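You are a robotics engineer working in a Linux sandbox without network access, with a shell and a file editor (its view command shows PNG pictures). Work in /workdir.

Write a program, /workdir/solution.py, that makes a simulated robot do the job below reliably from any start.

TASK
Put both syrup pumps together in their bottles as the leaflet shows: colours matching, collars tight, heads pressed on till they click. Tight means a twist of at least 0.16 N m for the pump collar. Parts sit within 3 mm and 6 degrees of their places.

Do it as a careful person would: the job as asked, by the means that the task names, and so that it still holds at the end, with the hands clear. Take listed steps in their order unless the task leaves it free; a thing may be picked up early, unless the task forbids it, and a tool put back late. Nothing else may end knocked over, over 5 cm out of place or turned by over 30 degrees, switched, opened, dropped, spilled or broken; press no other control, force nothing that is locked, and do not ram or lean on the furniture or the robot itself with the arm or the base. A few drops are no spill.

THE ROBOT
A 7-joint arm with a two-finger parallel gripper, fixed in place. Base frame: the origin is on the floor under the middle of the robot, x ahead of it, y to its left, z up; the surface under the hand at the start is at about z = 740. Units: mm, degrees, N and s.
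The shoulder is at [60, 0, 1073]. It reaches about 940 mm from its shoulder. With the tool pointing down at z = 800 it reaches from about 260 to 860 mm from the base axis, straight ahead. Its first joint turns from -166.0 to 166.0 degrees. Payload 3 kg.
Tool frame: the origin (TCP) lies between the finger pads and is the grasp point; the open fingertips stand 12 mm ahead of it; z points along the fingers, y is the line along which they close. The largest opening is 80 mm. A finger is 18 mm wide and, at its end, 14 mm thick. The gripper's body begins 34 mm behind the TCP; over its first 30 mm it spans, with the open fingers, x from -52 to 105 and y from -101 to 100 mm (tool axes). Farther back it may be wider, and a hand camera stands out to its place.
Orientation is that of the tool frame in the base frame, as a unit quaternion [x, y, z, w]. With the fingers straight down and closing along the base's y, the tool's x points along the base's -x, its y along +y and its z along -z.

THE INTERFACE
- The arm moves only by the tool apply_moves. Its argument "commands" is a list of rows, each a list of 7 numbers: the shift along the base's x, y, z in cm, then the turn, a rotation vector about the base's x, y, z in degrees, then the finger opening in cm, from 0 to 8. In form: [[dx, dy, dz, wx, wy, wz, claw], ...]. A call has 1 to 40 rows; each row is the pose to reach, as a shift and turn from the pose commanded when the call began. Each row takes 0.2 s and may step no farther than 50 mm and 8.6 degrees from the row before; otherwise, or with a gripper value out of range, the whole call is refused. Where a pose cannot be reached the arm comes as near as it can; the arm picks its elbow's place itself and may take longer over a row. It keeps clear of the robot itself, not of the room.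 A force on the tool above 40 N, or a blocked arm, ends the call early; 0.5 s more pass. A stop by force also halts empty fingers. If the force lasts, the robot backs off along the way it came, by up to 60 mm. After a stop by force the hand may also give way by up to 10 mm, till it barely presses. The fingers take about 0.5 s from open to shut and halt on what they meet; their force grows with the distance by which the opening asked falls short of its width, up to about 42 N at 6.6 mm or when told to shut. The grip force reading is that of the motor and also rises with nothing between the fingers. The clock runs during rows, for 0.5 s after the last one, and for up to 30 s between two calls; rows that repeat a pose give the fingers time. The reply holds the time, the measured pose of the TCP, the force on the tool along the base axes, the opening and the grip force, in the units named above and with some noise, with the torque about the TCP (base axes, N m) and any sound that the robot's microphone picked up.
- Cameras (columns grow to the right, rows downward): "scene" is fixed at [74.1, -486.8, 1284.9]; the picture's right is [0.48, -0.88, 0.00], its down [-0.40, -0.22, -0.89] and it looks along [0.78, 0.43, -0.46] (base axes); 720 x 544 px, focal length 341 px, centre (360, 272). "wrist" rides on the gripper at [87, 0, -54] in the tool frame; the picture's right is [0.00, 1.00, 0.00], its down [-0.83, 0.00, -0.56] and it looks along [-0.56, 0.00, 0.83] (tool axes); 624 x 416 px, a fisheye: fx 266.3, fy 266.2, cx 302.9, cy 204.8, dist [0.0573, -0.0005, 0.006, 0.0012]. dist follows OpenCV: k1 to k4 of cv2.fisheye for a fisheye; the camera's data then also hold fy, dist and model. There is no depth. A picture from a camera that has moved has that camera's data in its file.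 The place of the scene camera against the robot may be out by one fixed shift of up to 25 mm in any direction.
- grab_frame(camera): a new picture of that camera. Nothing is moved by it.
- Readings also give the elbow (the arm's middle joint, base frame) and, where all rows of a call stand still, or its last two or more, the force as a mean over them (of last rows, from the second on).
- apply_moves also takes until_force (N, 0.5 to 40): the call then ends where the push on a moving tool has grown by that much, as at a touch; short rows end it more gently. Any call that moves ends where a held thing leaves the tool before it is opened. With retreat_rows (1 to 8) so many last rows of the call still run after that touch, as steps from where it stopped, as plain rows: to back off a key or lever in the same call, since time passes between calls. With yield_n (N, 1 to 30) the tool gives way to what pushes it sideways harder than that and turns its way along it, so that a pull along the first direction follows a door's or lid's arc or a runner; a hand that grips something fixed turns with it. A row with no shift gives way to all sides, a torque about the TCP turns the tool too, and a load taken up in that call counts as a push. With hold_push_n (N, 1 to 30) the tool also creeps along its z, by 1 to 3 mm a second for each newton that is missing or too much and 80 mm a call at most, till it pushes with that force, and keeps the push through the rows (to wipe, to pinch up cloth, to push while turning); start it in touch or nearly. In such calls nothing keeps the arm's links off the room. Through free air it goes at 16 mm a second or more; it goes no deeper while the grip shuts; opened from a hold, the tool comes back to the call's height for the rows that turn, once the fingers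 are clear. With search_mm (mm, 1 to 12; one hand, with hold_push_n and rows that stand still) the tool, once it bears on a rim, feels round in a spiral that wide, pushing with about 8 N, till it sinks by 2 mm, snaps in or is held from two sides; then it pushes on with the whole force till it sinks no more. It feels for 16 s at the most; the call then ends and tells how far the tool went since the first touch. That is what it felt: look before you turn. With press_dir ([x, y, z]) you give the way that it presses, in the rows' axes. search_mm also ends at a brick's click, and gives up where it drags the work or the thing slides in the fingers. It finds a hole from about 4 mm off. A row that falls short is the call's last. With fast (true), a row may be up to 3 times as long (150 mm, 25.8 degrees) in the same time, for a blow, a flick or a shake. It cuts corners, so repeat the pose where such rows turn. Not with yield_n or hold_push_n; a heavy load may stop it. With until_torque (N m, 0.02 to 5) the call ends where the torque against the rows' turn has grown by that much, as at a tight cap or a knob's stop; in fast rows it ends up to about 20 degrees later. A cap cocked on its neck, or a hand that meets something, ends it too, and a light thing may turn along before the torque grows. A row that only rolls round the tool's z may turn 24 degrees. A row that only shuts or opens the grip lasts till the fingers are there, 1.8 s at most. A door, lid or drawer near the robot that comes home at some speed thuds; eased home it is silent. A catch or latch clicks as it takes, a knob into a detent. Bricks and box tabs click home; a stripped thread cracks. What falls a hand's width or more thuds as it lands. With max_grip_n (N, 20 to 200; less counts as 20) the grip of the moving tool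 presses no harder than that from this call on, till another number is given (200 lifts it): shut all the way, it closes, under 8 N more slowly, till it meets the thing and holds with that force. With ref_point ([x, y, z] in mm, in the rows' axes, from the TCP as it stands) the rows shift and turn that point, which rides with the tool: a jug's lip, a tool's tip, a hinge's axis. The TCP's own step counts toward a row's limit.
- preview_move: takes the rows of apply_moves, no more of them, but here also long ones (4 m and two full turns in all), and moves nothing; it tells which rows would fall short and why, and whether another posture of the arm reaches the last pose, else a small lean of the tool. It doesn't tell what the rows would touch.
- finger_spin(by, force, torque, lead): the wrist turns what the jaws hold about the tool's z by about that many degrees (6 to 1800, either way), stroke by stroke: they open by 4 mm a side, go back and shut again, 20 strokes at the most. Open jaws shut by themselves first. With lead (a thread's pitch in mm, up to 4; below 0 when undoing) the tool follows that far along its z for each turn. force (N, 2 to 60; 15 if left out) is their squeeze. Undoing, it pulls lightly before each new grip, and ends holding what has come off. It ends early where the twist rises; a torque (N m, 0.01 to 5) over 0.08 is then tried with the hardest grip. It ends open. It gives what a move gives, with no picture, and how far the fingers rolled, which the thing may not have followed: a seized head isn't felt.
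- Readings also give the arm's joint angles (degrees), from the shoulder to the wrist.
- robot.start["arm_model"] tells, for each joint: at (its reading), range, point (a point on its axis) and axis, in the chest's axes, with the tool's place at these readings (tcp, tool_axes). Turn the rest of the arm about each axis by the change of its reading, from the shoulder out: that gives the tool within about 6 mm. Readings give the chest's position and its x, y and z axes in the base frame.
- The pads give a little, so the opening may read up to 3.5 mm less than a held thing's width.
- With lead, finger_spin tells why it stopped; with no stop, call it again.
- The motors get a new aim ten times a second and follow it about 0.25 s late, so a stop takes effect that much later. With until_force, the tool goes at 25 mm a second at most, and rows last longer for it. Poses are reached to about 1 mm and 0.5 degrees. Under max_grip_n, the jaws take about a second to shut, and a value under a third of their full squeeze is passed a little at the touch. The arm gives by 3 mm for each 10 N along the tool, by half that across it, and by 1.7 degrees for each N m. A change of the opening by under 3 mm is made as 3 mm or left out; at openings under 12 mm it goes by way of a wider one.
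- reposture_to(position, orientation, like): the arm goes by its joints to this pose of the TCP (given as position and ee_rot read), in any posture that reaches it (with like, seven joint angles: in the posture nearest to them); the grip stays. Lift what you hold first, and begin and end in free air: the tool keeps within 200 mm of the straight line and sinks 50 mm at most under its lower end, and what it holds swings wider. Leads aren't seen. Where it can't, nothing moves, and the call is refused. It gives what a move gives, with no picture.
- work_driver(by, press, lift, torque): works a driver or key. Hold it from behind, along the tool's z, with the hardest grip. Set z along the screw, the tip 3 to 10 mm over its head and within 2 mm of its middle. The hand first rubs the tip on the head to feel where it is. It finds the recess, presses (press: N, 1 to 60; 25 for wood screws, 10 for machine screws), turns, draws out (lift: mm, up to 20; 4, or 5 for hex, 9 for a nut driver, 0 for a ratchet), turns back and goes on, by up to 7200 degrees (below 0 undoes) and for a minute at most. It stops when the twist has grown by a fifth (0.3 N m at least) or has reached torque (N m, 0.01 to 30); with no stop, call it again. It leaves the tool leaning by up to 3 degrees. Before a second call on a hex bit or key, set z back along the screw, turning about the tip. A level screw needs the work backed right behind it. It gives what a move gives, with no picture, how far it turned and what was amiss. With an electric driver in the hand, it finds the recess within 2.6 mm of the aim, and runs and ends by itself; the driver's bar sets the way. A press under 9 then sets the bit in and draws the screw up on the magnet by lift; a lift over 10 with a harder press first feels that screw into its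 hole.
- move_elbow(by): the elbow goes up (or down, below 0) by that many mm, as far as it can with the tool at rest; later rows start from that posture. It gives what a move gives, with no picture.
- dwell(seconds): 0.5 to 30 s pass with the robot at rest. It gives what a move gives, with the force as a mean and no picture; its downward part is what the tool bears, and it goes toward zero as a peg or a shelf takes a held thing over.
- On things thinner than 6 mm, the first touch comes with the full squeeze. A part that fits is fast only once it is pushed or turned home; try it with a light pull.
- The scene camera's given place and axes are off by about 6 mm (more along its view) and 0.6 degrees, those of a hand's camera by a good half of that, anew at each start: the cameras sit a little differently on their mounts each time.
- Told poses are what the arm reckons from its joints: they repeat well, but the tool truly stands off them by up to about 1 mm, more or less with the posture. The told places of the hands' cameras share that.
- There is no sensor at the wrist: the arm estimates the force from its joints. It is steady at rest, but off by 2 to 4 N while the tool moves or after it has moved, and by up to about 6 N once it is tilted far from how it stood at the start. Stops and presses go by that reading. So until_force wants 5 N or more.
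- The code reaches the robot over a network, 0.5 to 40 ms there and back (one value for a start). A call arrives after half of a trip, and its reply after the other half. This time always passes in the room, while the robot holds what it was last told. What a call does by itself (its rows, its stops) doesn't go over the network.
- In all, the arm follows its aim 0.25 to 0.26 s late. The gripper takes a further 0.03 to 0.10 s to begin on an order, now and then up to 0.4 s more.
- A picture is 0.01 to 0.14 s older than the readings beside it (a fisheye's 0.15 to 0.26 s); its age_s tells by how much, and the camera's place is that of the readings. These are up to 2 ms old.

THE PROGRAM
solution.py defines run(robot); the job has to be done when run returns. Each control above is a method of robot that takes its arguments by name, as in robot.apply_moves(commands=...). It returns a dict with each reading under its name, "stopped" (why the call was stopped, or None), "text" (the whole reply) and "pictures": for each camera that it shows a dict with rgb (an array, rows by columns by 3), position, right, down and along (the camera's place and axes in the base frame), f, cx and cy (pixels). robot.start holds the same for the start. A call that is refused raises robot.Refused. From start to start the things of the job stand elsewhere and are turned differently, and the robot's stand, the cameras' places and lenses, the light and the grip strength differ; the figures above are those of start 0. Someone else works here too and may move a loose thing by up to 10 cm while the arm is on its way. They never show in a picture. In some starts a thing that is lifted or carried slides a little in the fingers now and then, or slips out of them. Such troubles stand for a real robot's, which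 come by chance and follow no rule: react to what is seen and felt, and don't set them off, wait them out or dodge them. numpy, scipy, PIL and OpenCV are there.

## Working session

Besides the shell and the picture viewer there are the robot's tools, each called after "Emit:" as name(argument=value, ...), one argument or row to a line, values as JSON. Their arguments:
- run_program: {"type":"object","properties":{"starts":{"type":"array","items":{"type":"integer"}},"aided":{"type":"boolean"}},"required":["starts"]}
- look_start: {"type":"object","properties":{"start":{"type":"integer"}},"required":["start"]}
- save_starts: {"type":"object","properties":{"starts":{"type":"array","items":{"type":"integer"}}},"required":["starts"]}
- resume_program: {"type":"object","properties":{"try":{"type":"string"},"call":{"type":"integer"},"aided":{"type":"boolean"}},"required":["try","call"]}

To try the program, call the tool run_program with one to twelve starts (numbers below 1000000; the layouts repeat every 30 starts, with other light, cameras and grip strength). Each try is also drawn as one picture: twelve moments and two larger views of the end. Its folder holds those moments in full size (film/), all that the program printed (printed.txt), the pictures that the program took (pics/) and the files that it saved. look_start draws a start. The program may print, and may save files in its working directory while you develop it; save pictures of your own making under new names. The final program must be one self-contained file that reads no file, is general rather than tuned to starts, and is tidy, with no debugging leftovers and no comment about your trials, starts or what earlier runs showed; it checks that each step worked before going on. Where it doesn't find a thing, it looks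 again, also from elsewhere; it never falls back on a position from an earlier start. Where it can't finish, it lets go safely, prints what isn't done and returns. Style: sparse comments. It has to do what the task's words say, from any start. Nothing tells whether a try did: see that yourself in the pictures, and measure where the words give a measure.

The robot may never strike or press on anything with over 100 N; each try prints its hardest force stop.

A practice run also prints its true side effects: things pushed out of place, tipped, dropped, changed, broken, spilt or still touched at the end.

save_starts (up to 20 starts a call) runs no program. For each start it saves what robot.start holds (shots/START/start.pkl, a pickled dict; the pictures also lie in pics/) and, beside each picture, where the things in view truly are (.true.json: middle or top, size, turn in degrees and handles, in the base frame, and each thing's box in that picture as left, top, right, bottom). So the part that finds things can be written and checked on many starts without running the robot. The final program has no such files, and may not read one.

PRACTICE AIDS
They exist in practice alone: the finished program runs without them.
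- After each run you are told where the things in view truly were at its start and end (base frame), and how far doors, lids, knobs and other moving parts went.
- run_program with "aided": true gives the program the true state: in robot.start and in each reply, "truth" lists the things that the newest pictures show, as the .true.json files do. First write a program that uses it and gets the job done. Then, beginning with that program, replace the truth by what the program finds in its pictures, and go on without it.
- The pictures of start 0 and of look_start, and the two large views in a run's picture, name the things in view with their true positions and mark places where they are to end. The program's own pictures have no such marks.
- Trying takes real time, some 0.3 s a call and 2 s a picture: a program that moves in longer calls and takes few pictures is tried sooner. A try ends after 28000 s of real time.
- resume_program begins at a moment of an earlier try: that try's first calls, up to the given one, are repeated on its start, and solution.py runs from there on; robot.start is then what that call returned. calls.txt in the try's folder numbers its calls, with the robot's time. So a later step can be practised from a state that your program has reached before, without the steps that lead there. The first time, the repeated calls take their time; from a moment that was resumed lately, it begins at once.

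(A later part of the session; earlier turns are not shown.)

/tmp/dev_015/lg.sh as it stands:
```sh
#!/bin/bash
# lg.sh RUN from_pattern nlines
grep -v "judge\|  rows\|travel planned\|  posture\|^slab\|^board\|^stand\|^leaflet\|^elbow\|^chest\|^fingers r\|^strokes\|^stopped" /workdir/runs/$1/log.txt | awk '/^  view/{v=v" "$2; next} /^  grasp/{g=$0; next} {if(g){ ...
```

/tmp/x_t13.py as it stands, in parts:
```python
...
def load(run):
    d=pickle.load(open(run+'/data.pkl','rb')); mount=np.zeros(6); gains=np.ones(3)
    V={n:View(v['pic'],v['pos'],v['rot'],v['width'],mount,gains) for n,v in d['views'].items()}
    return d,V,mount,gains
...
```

Emit:
run_program(
  starts=[36,38,34,35,43,44,45,46,47,41,48,50],
  aided=true,
)

```text
start 36: the program ran to its end; ended at 785 s after 310 calls; force stops 0; side effects: none; picture: runs/021_start36/film.png
truly, at the start (base frame, mm): syrup stand middle [659.0, 93.0, 803.0], turned -82.0 degrees; pump barrel middle [492.0, -126.0, 754.0], turned 143.0 degrees; pump spring middle [713.0, -273.0, 764.0], turned -163.0 degrees; red plunger middle [916.0, -173.0, 765.0], turned -84.0 degrees; pump barrel middle [541.0, -330.0, 761.0], turned -96.0 degrees; pump spring middle [643.0, -158.0, 764.0], turned -15.0 degrees; green plunger middle [784.0, -267.0, 774.0], turned -73.0 degrees; pump collar middle [720.0, 330.0, 760.0], turned 90.0 degrees; red pump head middle [605.0, 430.0, 756.0], turned 90.0 degrees; pump collar middle [720.0, 430.0, 760.0], turned 90.0 degrees; green pump head middle [605.0, 330.0, 756.0], turned 90.0 degrees; syrup pump leaflet middle [386.0, 100.0, 873.0], turned 90.0 degrees; drying board middle [660.0, -200.0, 782.0], turned 90.0 degrees
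truly, at the end (base frame, mm): syrup stand middle [659.0, 93.0, 803.0], turned -82.0 degrees; red plunger middle [651.0, 154.0, 893.0], turned -62.0 degrees; pump collar middle [650.0, 154.0, 870.0], turned 83.0 degrees; red pump head middle [636.0, 152.0, 917.0], turned -82.0 degrees; pump collar middle [667.0, 32.0, 871.0], turned 86.0 degrees; green pump head middle [653.0, 30.0, 917.0], turned -82.0 degrees; syrup pump leaflet middle [381.0, 100.0, 873.0], turned 89.0 degrees; drying board middle [661.0, -198.0, 782.0], turned 90.0 degrees
TROUBLE the board is no longer where it was real 1653

start 38: the program ran to its end; ended at 723 s after 293 calls; force stops 0; side effects: none; picture: runs/021_start38/film.png
truly, at the start (base frame, mm): syrup stand middle [693.0, -38.0, 803.0], turned -175.0 degrees; pump barrel middle [660.0, 378.0, 761.0], turned -10.0 degrees; pump spring middle [715.0, 319.0, 764.0], turned -55.0 degrees; red plunger middle [556.0, 75.0, 747.0], turned -177.0 degrees; pump barrel middle [833.0, 268.0, 762.0], turned 78.0 degrees; pump spring middle [835.0, 317.0, 764.0], turned -162.0 degrees; green plunger middle [456.0, 302.0, 765.0], turned 166.0 degrees; pump collar middle [630.0, -280.0, 760.0], turned -90.0 degrees; red pump head middle [745.0, -380.0, 756.0], turned -90.0 degrees; pump collar middle [630.0, -380.0, 760.0], turned -90.0 degrees; green pump head middle [745.0, -280.0, 756.0], turned -90.0 degrees; drying board middle [690.0, 250.0, 782.0], turned -90.0 degrees
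truly, at the end (base frame, mm): syrup stand middle [693.0, -37.0, 803.0], turned -175.0 degrees; red plunger middle [756.0, -32.0, 893.0], turned -33.0 degrees; pump collar middle [755.0, -32.0, 871.0], turned -64.0 degrees; red pump head middle [754.0, -18.0, 918.0], turned -175.0 degrees; pump collar middle [632.0, -43.0, 871.0], turned -23.0 degrees; green pump head middle [631.0, -28.0, 918.0], turned -175.0 degrees; syrup pump leaflet middle [950.0, -40.0, 873.0], turned -90.0 degrees; pump tray middle [690.0, -330.0, 746.0], turned -90.0 degrees; drying board middle [690.0, 250.0, 782.0], turned -90.0 degrees
  MOVE barrel [ 9.8 -1.7 -1.3] [864.3 263.7 759.2] 23.6 23.6 cost 8.5 [637.4 249.2 768.8]
DROP stopped in row 6: the held thing left the tool; the commanded pose is now the measured one [717.2 181.9 8
TROUBLE the spring slipped out real 1589

start 34: the program ran to its end; ended at 645 s after 273 calls; force stops 0; side effects: none; picture: runs/021_start34/film.png
truly, at the start (base frame, mm): syrup stand middle [741.0, 105.0, 803.0], turned 166.0 degrees; pump barrel middle [614.0, -172.0, 761.0], turned -6.0 degrees; pump spring middle [553.0, -201.0, 764.0], turned 65.0 degrees; red plunger middle [759.0, -23.0, 747.0], turned 0.0 degrees; pump barrel middle [628.0, -300.0, 761.0], turned -168.0 degrees; pump spring middle [707.0, -144.0, 764.0], turned 10.0 degrees; green plunger middle [846.0, -105.0, 747.0], turned -69.0 degrees; pump collar middle [720.0, 330.0, 760.0], turned 90.0 degrees; red pump head middle [605.0, 430.0, 756.0], turned 90.0 degrees; pump collar middle [720.0, 430.0, 760.0], turned 90.0 degrees; green pump head middle [605.0, 330.0, 756.0], turned 90.0 degrees; syrup pump leaflet middle [389.0, 102.0, 873.0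], turned 89.0 degrees; pump tray middle [660.0, 380.0, 746.0], turned 90.0 degrees
truly, at the end (base frame, mm): syrup stand middle [739.0, 105.0, 803.0], turned 166.0 degrees; red plunger middle [800.0, 90.0, 893.0], turned -3.0 degrees; pump collar middle [799.0, 90.0, 871.0], turned 80.0 degrees; red pump head middle [803.0, 104.0, 918.0], turned 166.0 degrees; pump collar middle [679.0, 120.0, 870.0], turned 61.0 degrees; green pump head middle [683.0, 135.0, 918.0], turned 166.0 degrees; syrup pump leaflet middle [389.0, 102.0, 873.0], turned 89.0 degrees; pump tray middle [660.0, 380.0, 746.0], turned 90.0 degrees; drying board middle [660.0, -200.0, 782.0], turned 90.0 degrees
truly, parts that move: snack box right back ear turns from 90 (shut) to 0 (open) degrees: 0 at the start, 0 to 0 on the way, 0 at the end; snack box back wall turns from 90 (shut) to 0 (open) degrees: 0 at the start, 0 to 0 on the way, 0 at the end; snack box left back ear turns from 90 (shut) to 0 (open) degrees: 0 at the start, 0 to 0 on the way, 0 at the end
  MOVE green plunger [10.  -0.  -0.9] [ 860.5 -106.4  755.9] 11.0 11.0 cost 3.8 [ 731.3 -207.9  765.9] real 1417

start 35: the program ran to its end; ended at 630 s after 275 calls; force stops 0; side effects: none; picture: runs/021_start35/film.png
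truly, at the start (base frame, mm): syrup stand middle [725.0, 152.0, 803.0], turned 154.0 degrees; pump barrel middle [513.0, -159.0, 761.0], turned 20.0 degrees; pump spring middle [718.0, -40.0, 764.0], turned 7.0 degrees; red plunger middle [797.0, -219.0, 774.0], turned 56.0 degrees; pump barrel middle [665.0, -318.0, 754.0], turned 123.0 degrees; pump spring middle [577.0, -244.0, 764.0], turned -67.0 degrees; green plunger middle [820.0, -176.0, 765.0], turned 62.0 degrees; pump collar middle [720.0, 380.0, 760.0], turned 90.0 degrees; red pump head middle [605.0, 480.0, 756.0], turned 90.0 degrees; pump collar middle [720.0, 480.0, 760.0], turned 90.0 degrees; green pump head middle [605.0, 380.0, 756.0], turned 90.0 degrees; syrup pump leaflet middle [393.0, 143.0, 873.0], turned 90.0 degrees; drying board middle [660.0, -150.0, 782.0], turned 90.0 degrees
truly, at the end (base frame, mm): syrup stand middle [725.0, 152.0, 803.0], turned 153.0 degrees; red plunger middle [780.0, 125.0, 893.0], turned 74.0 degrees; pump collar middle [780.0, 124.0, 870.0], turned 49.0 degrees; red pump head middle [787.0, 138.0, 918.0], turned 153.0 degrees; pump collar middle [669.0, 180.0, 871.0], turned 66.0 degrees; green pump head middle [676.0, 193.0, 918.0], turned 153.0 degrees; syrup pump leaflet middle [393.0, 143.0, 873.0], turned 90.0 degrees; pump tray middle [660.0, 430.0, 746.0], turned 90.0 degrees; drying board middle [660.0, -150.0, 782.0], turned 90.0 degrees
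  MEND real 1398

start 43: the program ran to its end; ended at 616 s after 248 calls; force stops 0; side effects: none; picture: runs/021_start43/film.png
truly, at the start (base frame, mm): syrup stand middle [610.0, 18.0, 803.0], turned 22.0 degrees; pump barrel middle [567.0, -363.0, 761.0], turned -14.0 degrees; pump spring middle [483.0, -290.0, 764.0], turned 180.0 degrees; red plunger middle [686.0, -174.0, 774.0], turned -82.0 degrees; pump barrel middle [464.0, -372.0, 761.0], turned 68.0 degrees; pump spring middle [651.0, -277.0, 764.0], turned 116.0 degrees; green plunger middle [733.0, -313.0, 774.0], turned -20.0 degrees; pump collar middle [670.0, 280.0, 760.0], turned 90.0 degrees; red pump head middle [555.0, 380.0, 756.0], turned 90.0 degrees; pump collar middle [670.0, 380.0, 760.0], turned 90.0 degrees; green pump head middle [555.0, 280.0, 756.0], turned 90.0 degrees; syrup pump leaflet middle [342.0, 22.0, 873.0], turned 88.0 degrees; drying board middle [618.0, -286.0, 782.0], turned 89.0 degrees
truly, at the end (base frame, mm): syrup stand middle [610.0, 18.0, 803.0], turned 22.0 degrees; red plunger middle [553.0, -5.0, 893.0], turned -30.0 degrees; green plunger middle [668.0, 40.0, 893.0], turned 2.0 degrees; pump collar middle [553.0, -5.0, 871.0], turned 39.0 degrees; red pump head middle [559.0, -19.0, 918.0], turned 22.0 degrees; pump collar middle [668.0, 41.0, 871.0], turned 102.0 degrees; green pump head middle [674.0, 27.0, 918.0], turned 22.0 degrees; syrup pump leaflet middle [342.0, 22.0, 873.0], turned 88.0 degrees; pump tray middle [610.0, 330.0, 746.0], turned 90.0 degrees; drying board middle [618.0, -286.0, 782.0], turned 89.0 degrees
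  SEARCH 865.4 [  1.4  -2.7 865.4] None
  SEARCH 859.7 [ -1.2   0.3 859.7] None
  SEARCH 860.0 [ -0.4  -0.1 860. ] stopped in row 5: it sank and bears again, or is held from two sides; the c real 1506

start 44: the program ran to its end; ended at 664 s after 276 calls; force stops 0; side effects: none; picture: runs/021_start44/film.png
truly, at the start (base frame, mm): syrup stand middle [666.0, 99.0, 803.0], turned 148.0 degrees; pump barrel middle [629.0, -199.0, 760.0], turned -68.0 degrees; pump spring middle [706.0, -297.0, 764.0], turned 89.0 degrees; red plunger middle [751.0, -339.0, 774.0], turned -56.0 degrees; pump barrel middle [484.0, -368.0, 752.0], turned 29.0 degrees; pump spring middle [513.0, -168.0, 764.0], turned -7.0 degrees; green plunger middle [753.0, -87.0, 774.0], turned 125.0 degrees; pump collar middle [720.0, 330.0, 760.0], turned 90.0 degrees; red pump head middle [605.0, 430.0, 756.0], turned 90.0 degrees; pump collar middle [720.0, 430.0, 760.0], turned 90.0 degrees; green pump head middle [605.0, 330.0, 756.0], turned 90.0 degrees; syrup pump leaflet middle [400.0, 90.0, 873.0], turned 90.0 degrees; drying board middle [660.0, -200.0, 782.0], turned 90.0 degrees
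truly, at the end (base frame, mm): syrup stand middle [666.0, 98.0, 803.0], turned 148.0 degrees; red plunger middle [719.0, 66.0, 893.0], turned -44.0 degrees; pump collar middle [719.0, 66.0, 871.0], turned 60.0 degrees; red pump head middle [727.0, 78.0, 918.0], turned 148.0 degrees; pump collar middle [614.0, 131.0, 871.0], turned 90.0 degrees; green pump head middle [622.0, 144.0, 918.0], turned 148.0 degrees; syrup pump leaflet middle [400.0, 90.0, 873.0], turned 90.0 degrees; pump tray middle [660.0, 380.0, 746.0], turned 90.0 degrees; drying board middle [660.0, -200.0, 782.0], turned 90.0 degrees
  MOVE barrel [-9.1 -4.   0.9] [ 645.4 -191.8  765.4] 7.0 7.0 cost 5.3 [ 703.4 -189.2  765.7] real 1437

start 45: the program ran to its end; ended at 612 s after 253 calls; force stops 0; side effects: none; picture: runs/021_start45/film.png
truly, at the start (base frame, mm): syrup stand middle [650.0, -56.0, 803.0], turned 5.0 degrees; pump barrel middle [476.0, -267.0, 761.0], turned 153.0 degrees; pump spring middle [668.0, -195.0, 764.0], turned 104.0 degrees; red plunger middle [868.0, -204.0, 765.0], turned 161.0 degrees; pump barrel middle [576.0, -469.0, 754.0], turned 121.0 degrees; pump spring middle [558.0, -337.0, 764.0], turned -33.0 degrees; green plunger middle [797.0, -222.0, 747.0], turned -98.0 degrees; pump collar middle [670.0, 230.0, 760.0], turned 90.0 degrees; red pump head middle [555.0, 330.0, 756.0], turned 90.0 degrees; pump collar middle [670.0, 330.0, 760.0], turned 90.0 degrees; green pump head middle [555.0, 230.0, 756.0], turned 90.0 degrees; drying board middle [610.0, -300.0, 782.0], turned 90.0 degrees
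truly, at the end (base frame, mm): syrup stand middle [650.0, -56.0, 803.0], turned 4.0 degrees; red plunger middle [588.0, -61.0, 893.0], turned -135.0 degrees; pump collar middle [588.0, -61.0, 871.0], turned 115.0 degrees; red pump head middle [590.0, -76.0, 918.0], turned 4.0 degrees; pump collar middle [712.0, -51.0, 871.0], turned 84.0 degrees; green pump head middle [714.0, -66.0, 918.0], turned 7.0 degrees; drying board middle [610.0, -300.0, 782.0], turned 90.0 degrees; syrup pump leaflet middle [338.0, -13.0, 873.0], turned 92.0 degrees
 real 1344

start 46: the program ran to its end; ended at 667 s after 286 calls; force stops 0; side effects: none; picture: runs/021_start46/film.png
truly, at the start (base frame, mm): syrup stand middle [752.0, 148.0, 803.0], turned 147.0 degrees; pump barrel middle [622.0, -168.0, 761.0], turned 11.0 degrees; pump spring middle [560.0, -138.0, 764.0], turned 120.0 degrees; red plunger middle [785.0, -73.0, 774.0], turned -68.0 degrees; pump barrel middle [722.0, -155.0, 761.0], turned -112.0 degrees; pump spring middle [561.0, -236.0, 764.0], turned 123.0 degrees; green plunger middle [852.0, -30.0, 747.0], turned -81.0 degrees; pump collar middle [720.0, 380.0, 760.0], turned 90.0 degrees; red pump head middle [605.0, 480.0, 756.0], turned 90.0 degrees; pump collar middle [720.0, 480.0, 760.0], turned 90.0 degrees; green pump head middle [605.0, 380.0, 756.0], turned 90.0 degrees; syrup pump leaflet middle [384.0, 138.0, 873.0], turned 90.0 degrees
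truly, at the end (base frame, mm): syrup stand middle [752.0, 148.0, 803.0], turned 147.0 degrees; red plunger middle [804.0, 114.0, 893.0], turned -71.0 degrees; pump collar middle [804.0, 114.0, 871.0], turned 79.0 degrees; red pump head middle [812.0, 126.0, 918.0], turned 146.0 degrees; pump collar middle [700.0, 182.0, 870.0], turned 42.0 degrees; green pump head middle [708.0, 195.0, 918.0], turned 146.0 degrees; syrup pump leaflet middle [384.0, 138.0, 873.0], turned 90.0 degrees; pump tray middle [660.0, 430.0, 746.0], turned 90.0 degrees; drying board middle [667.0, -147.0, 782.0], turned 91.0 degrees
  MOVE green plunger [ 9.9  1.2 -1. ] [832.8 -33.6 756.5] 16.4 16.4 cost 6.8 [721.8 -45.2 767. ]
  MEND real 1420

start 47: the program ran to its end; ended at 680 s after 301 calls; force stops 0; side effects: none; picture: runs/021_start47/film.png
truly, at the start (base frame, mm): syrup stand middle [613.0, -355.0, 803.0], turned 114.0 degrees; pump barrel middle [301.0, -589.0, 761.0], turned 62.0 degrees; pump spring middle [228.0, -520.0, 764.0], turned -163.0 degrees; red plunger middle [438.0, -595.0, 774.0], turned -129.0 degrees; pump barrel middle [257.0, -394.0, 754.0], turned -152.0 degrees; pump spring middle [375.0, -432.0, 764.0], turned 30.0 degrees; green plunger middle [557.0, -497.0, 774.0], turned 135.0 degrees; pump collar middle [778.0, -169.0, 760.0], turned 45.0 degrees; red pump head middle [767.0, -17.0, 756.0], turned 45.0 degrees; pump collar middle [849.0, -99.0, 760.0], turned 45.0 degrees; green pump head middle [696.0, -88.0, 756.0], turned 45.0 degrees; syrup pump leaflet middle [370.0, -115.0, 873.0], turned 46.0 degrees
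truly, at the end (base frame, mm): syrup stand middle [612.0, -355.0, 803.0], turned 114.0 degrees; red plunger middle [638.0, -411.0, 893.0], turned -134.0 degrees; green plunger middle [588.0, -298.0, 893.0], turned 166.0 degrees; pump collar middle [637.0, -412.0, 871.0], turned 27.0 degrees; red pump head middle [651.0, -405.0, 918.0], turned 114.0 degrees; pump collar middle [587.0, -298.0, 871.0], turned 11.0 degrees; green pump head middle [601.0, -292.0, 918.0], turned 114.0 degrees; syrup pump leaflet middle [370.0, -115.0, 873.0], turned 46.0 degrees; pump tray middle [771.0, -92.0, 746.0], turned 45.0 degrees; drying board middle [365.0, -506.0, 782.0], turned 46.0 degrees
DROP stopped in row 6: the held thing left the tool; the commanded pose is now the measured one [ 294.2 -528. 
TROUBLE the spring slipped out
  MEND
  MEND real 1430

start 41: the program ran to its end; ended at 783 s after 345 calls; force stops 1, the hardest at 40 N; side effects: none; picture: runs/021_start41/film.png
truly, at the start (base frame, mm): syrup stand middle [743.0, 19.0, 803.0], turned 27.0 degrees; pump barrel middle [457.0, -252.0, 752.0], turned 15.0 degrees; pump spring middle [674.0, -220.0, 764.0], turned 24.0 degrees; red plunger middle [772.0, -349.0, 774.0], turned -80.0 degrees; pump barrel middle [636.0, -280.0, 761.0], turned 16.0 degrees; pump spring middle [550.0, -345.0, 764.0], turned 21.0 degrees; green plunger middle [819.0, -279.0, 765.0], turned 18.0 degrees; pump collar middle [720.0, 280.0, 760.0], turned 90.0 degrees; red pump head middle [605.0, 380.0, 756.0], turned 90.0 degrees; pump collar middle [720.0, 380.0, 760.0], turned 90.0 degrees; green pump head middle [605.0, 280.0, 756.0], turned 90.0 degrees; syrup pump leaflet middle [400.0,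 40.0, 873.0], turned 90.0 degrees; drying board middle [660.0, -250.0, 782.0], turned 90.0 degrees
truly, at the end (base frame, mm): syrup stand middle [743.0, 20.0, 803.0], turned 27.0 degrees; red plunger middle [689.0, -9.0, 893.0], turned -37.0 degrees; pump collar middle [688.0, -9.0, 871.0], turned 58.0 degrees; red pump head middle [695.0, -22.0, 918.0], turned 27.0 degrees; pump collar middle [798.0, 48.0, 870.0], turned 40.0 degrees; green pump head middle [805.0, 35.0, 917.0], turned 27.0 degrees; pump tray middle [660.0, 330.0, 746.0], turned 90.0 degrees; drying board middle [660.0, -250.0, 782.0], turned 90.0 degrees; syrup pump leaflet middle [400.0, 40.0, 873.0], turned 90.0 degrees
  MOVE barrel [-3.7  9.3  0.4] [ 464.3 -268.9  755.5] 7.0 7.0 cost 6.9 [385.  423.  756.5] real 1618

start 48: the program ran to its end; ended at 673 s after 285 calls; force stops 0; side effects: none; picture: runs/021_start48/film.png
truly, at the start (base frame, mm): syrup stand middle [555.0, -458.0, 803.0], turned -22.0 degrees; pump barrel middle [202.0, -636.0, 761.0], turned 61.0 degrees; pump spring middle [200.0, -571.0, 764.0], turned -126.0 degrees; red plunger middle [567.0, -666.0, 765.0], turned -132.0 degrees; pump barrel middle [263.0, -536.0, 760.0], turned -92.0 degrees; pump spring middle [299.0, -566.0, 764.0], turned 70.0 degrees; green plunger middle [533.0, -695.0, 765.0], turned -135.0 degrees; pump collar middle [743.0, -275.0, 760.0], turned 45.0 degrees; red pump head middle [732.0, -123.0, 756.0], turned 45.0 degrees; pump collar middle [813.0, -205.0, 760.0], turned 45.0 degrees; green pump head middle [661.0, -194.0, 756.0], turned 45.0 degrees; syrup pump leaflet middle [342.0, -208.0, 873.0], turned 44.0 degrees; pump tray middle [735.0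, -198.0, 746.0], turned 45.0 degrees
truly, at the end (base frame, mm): syrup stand middle [555.0, -458.0, 803.0], turned -22.0 degrees; red plunger middle [498.0, -435.0, 893.0], turned -94.0 degrees; pump collar middle [498.0, -435.0, 871.0], turned 44.0 degrees; red pump head middle [493.0, -449.0, 918.0], turned -22.0 degrees; pump collar middle [613.0, -481.0, 871.0], turned 45.0 degrees; green pump head middle [608.0, -495.0, 918.0], turned -21.0 degrees; pump tray middle [735.0, -198.0, 746.0], turned 45.0 degrees; drying board middle [326.0, -608.0, 782.0], turned 45.0 degrees; syrup pump leaflet middle [342.0, -208.0, 873.0], turned 44.0 degrees
  MOVE spring [ 0.  0. 10.] [ 196.5 -571.9  780. ] 15.4 15.4 cost 9.0 [ 358.1 -634.3  780.5] real 1486

start 50: the program ran to its end; ended at 595 s after 245 calls; force stops 0; side effects: none; picture: runs/021_start50/film.png
truly, at the start (base frame, mm): syrup stand middle [606.0, 75.0, 803.0], turned 168.0 degrees; pump barrel middle [665.0, -251.0, 761.0], turned 34.0 degrees; pump spring middle [551.0, -287.0, 764.0], turned -98.0 degrees; red plunger middle [717.0, -337.0, 774.0], turned -75.0 degrees; pump barrel middle [600.0, -312.0, 761.0], turned 145.0 degrees; pump spring middle [564.0, -191.0, 764.0], turned 63.0 degrees; green plunger middle [745.0, -212.0, 774.0], turned -140.0 degrees; pump collar middle [670.0, 330.0, 760.0], turned 90.0 degrees; red pump head middle [555.0, 430.0, 756.0], turned 90.0 degrees; pump collar middle [670.0, 430.0, 760.0], turned 90.0 degrees; green pump head middle [555.0, 330.0, 756.0], turned 90.0 degrees; syrup pump leaflet middle [345.0, 60.0, 873.0], turned 89.0 degrees; pump tray middle [610.0, 380.0, 746.0], turned 90.0 degrees
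truly, at the end (base frame, mm): syrup stand middle [607.0, 75.0, 803.0], turned 168.0 degrees; red plunger middle [668.0, 63.0, 893.0], turned -26.0 degrees; pump collar middle [667.0, 62.0, 871.0], turned 85.0 degrees; red pump head middle [671.0, 77.0, 918.0], turned 168.0 degrees; pump collar middle [546.0, 87.0, 871.0], turned 53.0 degrees; green pump head middle [550.0, 102.0, 918.0], turned 168.0 degrees; syrup pump leaflet middle [345.0, 60.0, 873.0], turned 89.0 degrees; drying board middle [610.0, -200.0, 782.0], turned 90.0 degrees; pump tray middle [610.0, 380.0, 746.0], turned 90.0 degrees
 real 1310
```

```bash
cd /workdir; cat dev/lg.sh; grep -n "TROUBLE\|##" runs/021_start36/log.txt; grep "rows" runs/021_start36/log.txt | awk '{for(i=1;i<=NF;i++) if($i=="AG" && $(i+1)<22) print NR": "$0}' | cut -c1-200 | tail -n +14 | head -30; echo; grep -n "stopped in" runs/021_start41/log.txt | cut -c1-260 | head -20
```

```text
#!/bin/bash
# lg.sh RUN from_pattern nlines
grep -v "^mouth\|judge\|  rows\|travel planned\|  posture\|^slab\|^board\|^stand\|^leaflet\|^elbow\|^chest\|^fingers r\|^strokes\|^stopped" /workdir/runs/$1/log.txt | awk '/^  view/{v=v" "$2; next} /^  grasp/{g=$0; next} {if(g){print substr(g,1,125); g=""} if(v){$0=$0" <v"v">"; v=""} print}' | sed -n "/${2:-.}/,\$p" | sed 's/  */ /g; s/\[ /[/g; s/ \]/]/g' | cut -c1-${4:-170} | head -${3:-60}
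2:## barrel red 1.1 call 1
150:## barrel green 178.1 call 60
158:TROUBLE the board is no longer where it was
159:## barrel green 189.8 call 64
293:## spring red 331.3 call 124
329:## spring green 367.2 call 144
362:## plunger red 400.2 call 163
404:## plunger green 457.1 call 187
442:## collar red 494.9 call 209
478:## collar green 596.6 call 230
515:## head red 690.5 call 252
558:## head green 734.4 call 279

302:  rows 25 {'until_force': 7} [796.3  48.6 881.2] off [-0.3  0.4 18.7] F [-1.6  0.1  1. ] w 23.1 t 355.9 AG 64.5 stopped in row 18: the force on the tool changed by as much as was asked; the commanded po 
341:  rows 15 {'until_force': 7} [689.5  -9.7 892.6] off [0.2 0.  7.7] F [-0.1  0.   3.4] w 14.6 t 398.2 AG 96.7 stopped in row 13: the force on the tool changed by as much as was asked; the commanded po 
377:  rows 16 {'until_force': 7} [798.5  47.3 892.5] off [-0.1  0.1  8.1] F [-1.1  0.   3.6] w 15.0 t 432.3 AG 96.8 stopped in row 14: the force on the tool changed by as much as was asked; the commanded po 
415:  rows 13 {'until_force': 7} [688.8  -9.4 909.7] off [ 0.4 -0.1  7.1] F [0.5 0.7 2.8] w 10.5 t 467.3 AG 114.0 stopped in row 12: the force on the tool changed by as much as was asked; the commanded po 
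450:  rows 13 {'until_force': 7} [799.8  47.7 910. ] off [0.5 0.  7.2] F [-0.4  0.7  3.6] w 10.2 t 502.9 AG 108.8 stopped in row 12: the force on the tool changed by as much as was asked; the commanded po 
486:  rows 20 {'until_force': 7} [688.3  -9.2 894.9] off [-0.5  0.1  6.1] F [-0.3  0.2  2.8] w 41.8 t 540.6 AG 61.6 stopped in row 19: the force on the tool changed by as much as was asked; the commanded po 
523:  rows 21 {'until_force': 7} [798.6  46.7 895.8] off [-0.4 -0.1  7.3] F [-0.4  0.9  3.5] w 41.5 t 632.5 AG 63.0 stopped in row 20: the force on the tool changed by as much as was asked; the commanded po 
559:  rows 11 {'until_force': 7} [688.8  -8.6 931.2] off [ 0.6 -0.   8. ] F [-1.   0.8  0.3] w 32.3 t 721.9 AG 98.0 stopped in row 9: the force on the tool changed by as much as was asked; the commanded pos 
602:  rows 11 {'until_force': 7} [799.3  49.3 932.2] off [0.6 0.2 8.4] F [-1.4  0.9  0.7] w 32.3 t 762.5 AG 98.1 stopped in row 8: the force on the tool changed by as much as was asked; the commanded pos 
```

```bash
cd /workdir; grep -n -B8 -A3 "SEARCH" runs/021_start43/log.txt | cut -c1-220
```

```text
178-  view 25 real 618
179-  in hand [0.3 0.  0.2] [ 0.   0.1 -0. ] 0.64 err [-1.1  0.3 -0.5] tilt 0 yaw 167.0 nominal err [-0.8  0.2 -0.3] tilt 0 yaw 167.0
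180-  stack [-0.4  0.7  0. ] 0.61 0.60
181-  rows 2  [553.   -4.  922.3] off [ 0.1  0.2 -0.1] F [-0.2  1.9 -0.1] w 14.5 t 186.6 AG 127.0  
182-  rows 4 {'until_force': 7} [553.   -4.1 911.8] off [ 0.1  0.1 -0.1] F [-0.2  2.2  0.1] w 14.5 t 187.9 AG 115.1  
183-  rows 15 {'until_force': 7} [553.2  -4.  905.3] off [ 0.3  0.2 20.4] F [-1.5  2.1 -1.4] w 14.5 t 189.5 AG 109.7 stopped in row 6: the force on the tool changed by as much as was asked; the commanded pos 
184-  lowered to 878.4 [-1.5  2.1 -1.4] 14.5
185-  rows 5 {'hold_push_n': 8, 'search_mm': 5, 'press_dir': [0, 0, -1]} [554.3  -6.9 892.3] off [  1.1  -2.9 -13. ] F [-2.4  2.7  7. ] w 14.5 t 207.2 AG 96.3  
186:  SEARCH 865.4 [  1.4  -2.7 865.4] None
187-  rows 2  [553.8  -6.9 892.2] off [-0.5  0.  -0.1] F [-1.2  3.1 -1.6] w 31.5 t 209.2 AG 96.0  
188-  rows 4  [555.  -11.4 929.8] off [ 0.9 -4.3 -2.5] F [-1.2  0.3 -0.2] w 31.5 t 210.5 AG 134.1  
189-  rows 12  [553.3  -5.3 945.3] off [ 0.4 -0.5  0.3] F [-0.5  0.9  0.1] w 31.5 t 213.6 AG 149.9  
--
315-  view 45 real 929
316-  in hand [ 0.4 -0.  -0.2] [-0.1  0.4 -0. ] 0.88 err [-0.4  0.3 -0.6] tilt 0 yaw 37.0 nominal err [-0.2  0.4 -0.8] tilt 0 yaw 37.0
317-  stack [ 0.8 -0.5  0. ] 0.61 0.61
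318-  rows 2  [554.   -5.  979.7] off [0.1 0.3 0.2] F [-1.1  0.6 -1. ] w 41.2 t 337.9 AG 146.2  
319-  rows 12 {'until_force': 7} [553.4  -5.6 926.4] off [-0.5 -0.3 -0.2] F [-0.5 -0.2  0.4] w 41.2 t 340.9 AG 92.7  
320-  rows 20 {'until_force': 7} [553.7  -5.1 899.7] off [-0.2  0.2 11.1] F [-1.6  1.  -0.3] w 41.2 t 344.7 AG 66.0 stopped in row 17: the force on the tool changed by as much as was asked; the commanded po 
321-  lowered to 865.1 [-1.6  1.  -0.3] 41.2
322-  rows 5 {'hold_push_n': 8, 'search_mm': 5, 'press_dir': [0, 0, -1]} [552.7  -5.  894.3] off [-1.   0.1 -5.4] F [-0.3  0.9  7. ] w 41.2 t 362.2 AG 61.3  
323:  SEARCH 859.7 [ -1.2   0.3 859.7] None
324-  spin None [552.3  -5.3 891. ] 62.3 391.7
325-  spin the twist at the wrist rose to the torque asked for [552.1  -5.2 888.5] 63.2 428.5
326-  rows 2  [552.1  -5.2 888.4] off [ 0.   0.  -0.1] F [-1.2  1.7 -1.6] w 59.3 t 429.6 AG 54.6  
--
354-  view 50 real 1209
355-  in hand [1.1 0.2 0.2] [0.2 0.3 0. ] 0.85 err [-0.   0.2 -0.2] tilt 0 yaw 97.0 nominal err [0.6 1.  0.1] tilt 0 yaw 97.0
356-  stack [ 0.4 -0.4  0. ] 0.73 0.60
357-  rows 2  [668.   41.4 980.5] off [-0.5  0.   0.6] F [ 0.4  0.5 -1.2] w 41.8 t 460.4 AG 146.6  
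358-  rows 12 {'until_force': 7} [669.2  41.8 927.3] off [ 0.7  0.4 -0.3] F [1.8 1.5 0.5] w 41.8 t 463.3 AG 93.8  
359-  rows 21 {'until_force': 7} [668.5  41.3 901.6] off [-0.  -0.1 13. ] F [-1.4  1.5 -2.3] w 41.9 t 467.2 AG 68.0 stopped in row 17: the force on the tool changed by as much as was asked; the commanded po 
360-  lowered to 866.0 [-1.4  1.5 -2.3] 41.9
361-  rows 5 {'hold_push_n': 8, 'search_mm': 5, 'press_dir': [0, 0, -1]} [668.1  41.3 895.6] off [-0.4  0.  -6. ] F [-1.5  1.5  5. ] w 41.8 t 472.5 AG 62.3 stopped in row 5: it sank and bears again, or is held from two s
362:  SEARCH 860.0 [ -0.4  -0.1 860. ] stopped in row 5: it sank and bears again, or is held from two sides; the commanded pose is now the measured one
363-  spin None [667.7  40.9 893.3] 64.0 491.5
364-  spin the twist at the wrist rose to the torque asked for [667.8  40.4 890.1] 64.2 527.2
365-  rows 2  [667.8  40.4 890. ] off [ 0.   0.  -0.1] F [-1.2  1.6 -0.5] w 59.2 t 528.1 AG 56.0  
```

```bash
cd /workdir; grep -n "spin\|posture" runs/021_start41/log.txt | cut -c1-200; grep -n -i "force\|40 N" runs/021_start41/calls.txt | head; grep "rows" runs/021_start41/log.txt | awk '$NF !~ /^[0-9.]+$/' | grep -v until_force | cut -c1-240; head -c 600 runs/021_start41/calls.txt
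```

```text
38:  posture [   0.   31.    2.   93.   -1.   56. -131.] [-0.1  0.4 -0. ] 38.3 None
51:  posture [-22.  29.  -1. 104.   0.  47.  10.] [-0.3 -0.2  1. ] 52.4 None
90:  posture [-21.  24.   0. 123.  14.  24. -41.] [-0.4 -0.5  0.3] 92.8 None
124:  posture [-22.  28.  -0. 104.   0.  48.  72.] [-0.1 -0.1 -0.4] 128.1 None
136:  posture [ -24.   12.    1.  129.    3.   48. -131.] [0.  0.3 0.3] 151.4 None
175:  posture [ -20.   38.    2.   84.   58.  104. -123.] [ 0.1  0.2 -0. ] 206.6 None
195:  posture [ -1.  22.   0. 108.   0.  50.  -2.] [0.  0.1 0.5] 233.7 None
218:  posture [-14.   1.  28. 130.  -5.  51. -30.] [ 0.3  0.  -0.2] 270.9 None
221:  posture [-11.   0.  30. 130.  -6.  51. -15.] [-0.4 -0.2  0.2] 273.8 None
224:  posture [-10.   1.  31. 130.  -7.  51. -10.] [ 0.4 -0.2 -0.5] 276.4 None
227:  posture [ -8.   0.  32. 130.  -8.  50.  -5.] [-0.5  0.1  0.4] 278.9 None
230:  posture [ -8.   0.  33. 130.  -7.  50.  -1.] [ 0.8 -0.3 -0.1] 281.5 None
233:  posture [ -6.   0.  34. 130.  -8.  50.   4.] [-0.2 -0.1  0.1] 284.1 None
236:  posture [ -5.   0.  35. 130.  -9.  50.   9.] [ 0.1  0.2 -0.1] 286.8 None
239:  posture [ -4.  -0.  36. 130.  -8.  49.  14.] [-0.4 -0.2  0.2] 289.4 None
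242:  posture [ -3.  -0.  37. 130. -10.  50.  19.] [ 0.2 -0.1 -0.3] 292.1 None
245:  posture [ -2.  -1.  37. 130.  -9.  49.  23.] [-0.3 -0.1 -0.1] 294.8 None
248:  posture [ -1.  -0.  38. 130. -10.  50.  29.] [ 0.1  0.1 -0.1] 297.5 None
251:  posture [ -0.  -1.  39. 130. -10.  48.  33.] [-0.1  0.   0.1] 300.3 None
254:  posture [  1.  -1.  40. 130. -11.  49.  38.] [0.1 0.  0.1] 303.1 None
257:  posture [  2.  -1.  41. 130. -11.  48.  43.] [ 0.1  0.1 -0.4] 305.8 None
260:  posture [ 33.  -1.  12. 130. -12.  48.  48.] [0.1 0.  0.2] 308.7 None
263:  posture [ 52.   9.   2. 134. -20.  33.  79.] [-0.4 -0.1  0.3] 312.2 None
275:  posture [ 51.  25.   1. 122.  -6.  40.  11.] [ 0.   0.3 -0.4] 326.5 None
294:  posture [ 16.  29.  -0. 104. -42.  33.  71.] [-0.  -0.4  0.4] 344.5 None
308:  posture [ 22.  39. -22. 102. -50.   6.  78.] [-10.8  15.4 -27.7] 361.3 the force on the tool passed its limit at 40 N (the readings are from after the stop); the commanded pose is now the measur
369:  posture [  -2.   40.    2.   81.   -1.   59. -147.] [-0.  -0.2  0.6] 425.0 None
396:  posture [-15.  55.  -0.  64.  -2.  58.  33.] [0.5 0.  0.4] 447.6 None
488:  spin None [688.3  -9.3 892. ] 63.9 568.8
489:  spin the twist at the wrist rose to the torque asked for [688.7  -9.6 889.7] 64.3 596.2
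525:  spin None [798.6  47.4 892.8] 63.6 651.2
526:  spin the twist at the wrist rose to the torque asked for [798.4  48.4 890.9] 63.2 687.7
544:  posture [  36.   40.   -0.  103.    1.   38. -146.] [-0.   0.4  0.2] 705.3 None
578:  posture [ -1.  18.  -0. 106.   0.  56. -30.] [ 0.3 -0.2  0.4] 740.1 None
  rows 3  [689.2  -8.8 923.2] off [ 0.4 -0.2  7. ] F [-2.5  1.  14.7] w 32.3 t 727.5 AG 89.5  snap
  rows 3  [799.8  49.1 924.3] off [ 0.5 -0.2  7.1] F [-0.8  1.1 12.9] w 32.3 t 768.1 AG 89.6  snap
1 1.4 s apply_moves
2 3.2 s apply_moves
3 3.3 s grab_frame
4 5.1 s apply_moves
5 5.3 s grab_frame
6 7.1 s apply_moves
7 7.2 s grab_frame
8 12.0 s apply_moves
9 12.2 s grab_frame
10 14.7 s apply_moves
11 14.8 s grab_frame
12 17.2 s apply_moves
13 17.4 s grab_frame
14 27.1 s apply_moves
15 27.3 s grab_frame
16 30.6 s apply_moves
17 30.8 s grab_frame
18 34.0 s apply_moves
19 34.2 s grab_frame
20 36.7 s apply_moves
21 38.3 s reposture_to
22 39.8 s apply_moves
23 40.0 s grab_frame
24 43.8 s apply_moves
25 44.0 s grab_frame
26 47.3 s apply_moves
27 47.5 s grab_frame
28 50.8 s apply_moves
29 52.4 s r
```

```bash
cd /workdir; python - <<'E'
import pickle,numpy as np
d=pickle.load(open('runs/021_start36/data.pkl','rb'))
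last=None
for i,v in d['views'].items():
    for t in v['truth']:
        if 'leaflet' in t['name']:
            if t['centre']!=last: print(i,t['centre'],t['yaw'],v['pos'])
            last=t['centre']
for r in d['rooms']: print(r['leaflet'],r['board'])
E
sed -n 130,165p runs/021_start36/log.txt | cut -c1-200
```

```text
0 [386.0, 100.0, 873.0] 90.0 [ 322.1 -183.  1125.3]
54 [381.0, 100.0, 873.0] 89.0 [651.  153.7 942.1]
(array([392.65414197,  98.97422785,   0.        ]), np.float64(360.4620325749233), array([193., 420.]), 1005) (array([ 659.45722869, -199.7404015 ,    0.        ]), np.float64(-179.99626592514676), array([300., 280.]), 749.0)
(array([389.24902095,  99.81926296,   0.        ]), np.float64(360.6143094221345), array([193., 420.]), 1005) (array([ 659.99860638, -197.86103416,    0.        ]), np.float64(179.61109826779457), array([300., 280.]), 749.0)
  view 19 real 539
  in hand [-0.  -0.1 -0.3] [ 0.4 -0.  -0. ] 0.84 err [-0.7 -0.   0.6] tilt 1 yaw 152.0 nominal err [-0.4 -0.1  0.4] tilt 1 yaw 152.0
  stack [-0.5 -0.6  0. ] 0.85 0.65
  rows 2  [647.5 151.4 975.8] off [ 0.2 -0.1  0.2] F [1.6 0.4 0.8] w 22.4 t 156.8 AG 82.9  
  rows 15 {'until_force': 7} [647.4 151.4 908.2] off [ 0.1 -0.1  0.2] F [2.2 1.  2.8] w 22.4 t 160.3 AG 67.0  
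  rows 27 {'until_force': 7} [647.4 151.5 880.5] off [ 0.1  0.  23.5] F [1.7 0.7 2.1] w 22.4 t 164.2 AG 61.5 stopped in row 17: the force on the tool changed by as much as was asked; the commanded po 
  lowered to 897.5 [1.7 0.7 2.1] 22.4
  rows 2  [647.3 151.5 880.5] off [-0.1  0.   0. ] F [2.1 0.5 1.1] w 47.6 t 165.3 AG 61.5  
  rows 4  [628.8 129.8 909.3] off [ 0.  -0.6  0.4] F [1.  1.8 0.3] w 47.6 t 166.6 AG 54.4  
  rows 20  [650.  153.8 945.1] off [ 0.  -0.7  0.1] F [-0.3  0.5 -0.3] w 47.6 t 171.3 AG 149.5  
  travel planned [  15.   19.    0.  113.    0.   48. -160.] got [   8.   19.    7.  113.   -3.   49. -158.] gap [149.5]
  view 20 real 568
  rows 13  [650.1 154.7 944.9] off [ 0.1  0.2 -0.1] F [0.  1.1 1. ] w 47.6 t 174.7 AG 149.3  
  travel planned [ 15.  19.   0. 113.   0.  48. -75.] got [ 18.  19.  -3. 113.   1.  48. -76.] gap [149.3]
  view 21 real 574
  rows 13  [649.7 153.8 944.8] off [-0.3 -0.7 -0.2] F [0.4 0.8 0.7] w 47.6 t 178.1 AG 149.4  
  travel planned [ 15.  19.   0. 113.   0.  48.  10.] got [ 30.  20. -16. 113.   7.  48.   5.] gap [149.4]
  view 22 real 580
  follow [0.1 0.  0. ] [0.1 0.  0. ] 0.80
  inspect barrel [ 0.1 -0.2 -0.2] [-0.  -0.1 -0. ] 0.83 err [ 0.2  0.3 -0.2] tilt 0 yaw 152.0
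## barrel green 178.1 call 60
  grasp barrel cost 20.8 lean 40.0 h 21.1 open 45.1 [ 442.4 -173.   760.4] [ 4.   6.4 -6.5] [4.6 4.7 7.5]
  rows 17  [ 608.3  -53.7 1077.3] off [ 0.2 -0.4  0.4] F [1.6 1.2 1.7] w 44.4 t 184.7 AG 253.6  
  travel planned [-14.   7.   0. 109.  27.  79.  27.] got [ 11.   8. -27. 108.  30.  80.  24.] gap [253.6]
  posture [-14.   7.  -0. 109.  27.  79.  26.] [-0.   0.2 -0.3] 186.3 None
  rows 15  [ 426.6 -198.9  787.3] off [ 0.3 -0.2  0.9] F [1.2 0.9 1.4] w 44.4 t 189.8 AG 45.8  
  travel planned [-44.  24.   0. 139.  66.  54.  28.] got [-30.  24. -13. 139.  70.  59.  27.] gap [45.8]
  view 23 real 598
TROUBLE the board is no longer where it was
## barrel green 189.8 call 64
  rows 2  [ 426.7 -198.6  786.3] off [ 0.3  0.2 -0.4] F [1.1 1.4 1.5] w 53.6 t 191.2 AG 45.3  
  rows 15  [ 321.8 -183.8 1125.7] off [-0.2 -0.4 -0.1] F [1.  1.1 0.3] w 53.6 t 194.9 AG 194.7  
  travel planned [-35. -33.   0. 140.  -0.  88.  -0.] got [-26. -33.  -7. 140.  -3.  88.   4.] gap [194.7]
  view 24 real 605
  rows 6  [ 379.7   -0.1 1125.7] off [-0.2 -0.1 -0.1] F [-0.1 -0.8  0.2] w 53.6 t 197.0 AG 207.7  
  travel planned [  0. -33.   0. 140.  -0.  88.  -0.] got [-10. -33.   8. 140.   3.  88.  -4.] gap [207.7]
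```

```bash
cd /workdir; sed -n 284,326p runs/021_start41/log.txt | cut -c1-230; python - <<'E'
import pickle,numpy as np
d=pickle.load(open('runs/021_start36/data.pkl','rb'))
print([(i,[t['centre'][0] for t in v['truth'] if 'leaflet' in t['name']]) for i,v in d['views'].items() if i>18 and i<56])
E
```

```text
  travel planned [ 39.  41.   0. 101.  27.  65.  30.] got [ 36.  41.   3. 101.  25.  64.  32.] gap [76.6]
  view 36 real 843
  before grasp [ 0.5 -0.1 -0.1] [0.  0.1 0. ] 0.92 1.00 err [ 0.3  0.2 -0.7] tilt 85 yaw -108.0
  rows 2  [453.5 412.8 784.1] off [-0.1  0.2  0.5] F [-0.7  0.   3. ] w 42.2 t 332.7 AG 71.4  
  rows 12 {'until_force': 9} [435.6 415.1 757.5] off [-0.2 -0.3  0.3] F [0.2 0.1 3.5] w 42.2 t 335.6 AG 43.8  
  rows 2  [435.7 415.1 757.5] off [-0.1 -0.2  0.3] F [0.2 0.  3.5] w 23.1 t 336.8 AG 43.8  
  held [-13.3   0.   -7.2] [-7.6  0.  -6.4] 23.1
  rows 4  [435.6 414.7 826.9] off [-0.1 -0.6 -0.4] F [0.3 1.  1.7] w 23.1 t 338.1 AG 86.1  
  rows 21  [744.6 160.6 930. ] off [ 0.1 -0.3  0.6] F [-0.8  1.   0.2] w 23.1 t 342.9 AG 126.5  
  travel planned [ 16.  29.  -0. 104. -42.  33.  71.] got [ 44.  33. -31. 106. -15.  27.  55.] gap [126.5]
  posture [ 16.  29.  -0. 104. -42.  33.  71.] [-0.  -0.4  0.4] 344.5 None
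  rows 9  [796.8  48.  976.8] off [ 0.6 -0.1 -0.3] F [-1.8  0.7 -0.6] w 23.1 t 346.9 AG 138.6  
  travel planned [  2.  29.  -1. 102. -87.  14.  99.] got [ 19.  30. -22. 103. -77.   6.  97.] gap [138.6]
  view 37 real 873
  in hand [ 0.6  0.2 -0.2] [-0.6 -0.7 -0. ] 0.84 err [ 0.7 -0.2  0.3] tilt 0 yaw -166.0 nominal err [0.8 0.1 0.7] tilt 0 yaw -166.0
  stack [0.1 0.2 0. ] 0.90 0.65
  rows 2  [796.8  48.4 976.8] off [ 0.2  0.2 -0. ] F [-1.7 -0.1 -0.7] w 23.1 t 348.1 AG 137.8  
  rows 15 {'until_force': 7} [796.7  48.4 909.6] off [ 0.1  0.2 -0.9] F [-1.3  0.1  0.4] w 23.1 t 351.6 AG 88.5  
  rows 25 {'until_force': 7} [796.3  48.6 881.2] off [-0.3  0.4 18.7] F [-1.6  0.1  1. ] w 23.1 t 355.9 AG 64.5 stopped in row 18: the force on the tool changed by as much as was asked; the commanded po 
  lowered to 895.7 [-1.6  0.1  1. ] 23.1
  rows 2  [796.3  48.5 881.1] off [ 0.  -0.1 -0.1] F [-1.6  0.3  0.6] w 47.9 t 357.0 AG 64.5  
  rows 4  [796.6  48.6 921.1] off [ 0.3  0.  -0.1] F [-2.   0.4 -2.1] w 47.9 t 358.3 AG 98.2  
  rows 2  [810.9  50.1 923.1] off [ 0.3  0.2 -0.4] F [-3.4  0.6 -2.1] w 47.9 t 359.5 AG 104.4  
  travel planned [ 40.  45. -42. 106. -16.  -4.  57.] got [ -2.  36.   4.  97. -89.  18. 104.] gap [104.4]
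  posture [ 22.  39. -22. 102. -50.   6.  78.] [-10.8  15.4 -27.7] 361.3 the force on the tool passed its limit at 40 N (the readings are from after the stop); the commanded pose is now the measured one
  rows 17  [799.6  46.2 943.9] off [ 0.5 -1.  -1.1] F [-0.7  1.3  1.1] w 47.9 t 365.2 AG 147.4  
  travel planned [ 4. 42. -0. 75.  0. 63. 95.] got [ 7. 42. -5. 75.  4. 62. 93.] gap [147.4]
  rows 2  [799.6  46.1 944. ] off [ 0.5 -1.1 -1. ] F [-0.7  1.3  1.1] w 47.9 t 366.2 AG 148.2  
  view 38 real 905
  rows 13  [799.3  46.7 944.3] off [ 0.2 -0.5 -0.7] F [-0.3  0.3  0.4] w 47.9 t 369.6 AG 148.1  
  travel planned [ 4. 42. -0. 75.  0. 63. 10.] got [-3. 42.  9. 75. -6. 63. 13.] gap [148.1]
  view 39 real 910
  rows 13  [799.7  46.7 944.6] off [ 0.6 -0.5 -0.4] F [0.  1.  1.4] w 47.9 t 372.9 AG 148.8  
  travel planned [  4.  42.  -0.  75.   0.  63. -75.] got [-13.  45.  24.  74. -18.  65. -66.] gap [148.8]
  view 40 real 916
  follow [ 0.2 -0.1  0. ] [-0.   0.3  0. ] 0.77
  inspect barrel [-0.4  0.7  0.1] [-0.1  0.1 -0. ] 0.80 err [0.6 0.8 0.1] tilt 0 yaw -150.0
## spring red 372.9 call 164
  grasp spring cost 1.5 lean 0.0 h 27.0 open 33.4 [ 674.5 -219.9  776. ] [  0.   0. -10.] [ 3.8 -9.2  0. ]
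  grasp spring cost 0.9 lean 0.0 h 27.0 open 33.4 [ 550.3 -344.6  776. ] [  0.   0. -10.] [ 0. 10.  0.]
  rows 22  [ 550.3 -345.1  840.3] off [ 0.  -0.5 -0.7] F [-0.6  0.3  1.4] w 33.0 t 379.8 AG 105.1  
  rows 2  [ 550.  -344.8  815.2] off [-0.3 -0.2 -0.8] F [0.1 0.4 2.4] w 33.0 t 380.7 AG 80.9  
  travel planned [-35.  31.   0. 116.   0.  33.  55.] got [-26.  32.  -9. 116.  10.  33.  49.] gap [80.9]
[(19, [386.0]), (20, [386.0]), (21, [386.0]), (22, [386.0]), (23, [386.0]), (24, [386.0]), (25, [386.0]), (26, [386.0]), (27, [386.0]), (28, [386.0]), (29, []), (30, [386.0]), (31, [386.0]), (32, [386.0]), (33, [386.0]), (34, [386.0]), (35, [386.0]), (36, [386.0]), (37, [386.0]), (38, [386.0]), (39, [386.0]), (40, [386.0]), (41, [386.0]), (42, [386.0]), (43, []), (44, [386.0]), (45, [386.0]), (46, [386.0]), (47, [386.0]), (48, [386.0]), (49, [386.0]), (50, [386.0]), (51, [386.0]), (52, [386.0]), (53, []), (54, [381.0]), (55, [381.0])]
```

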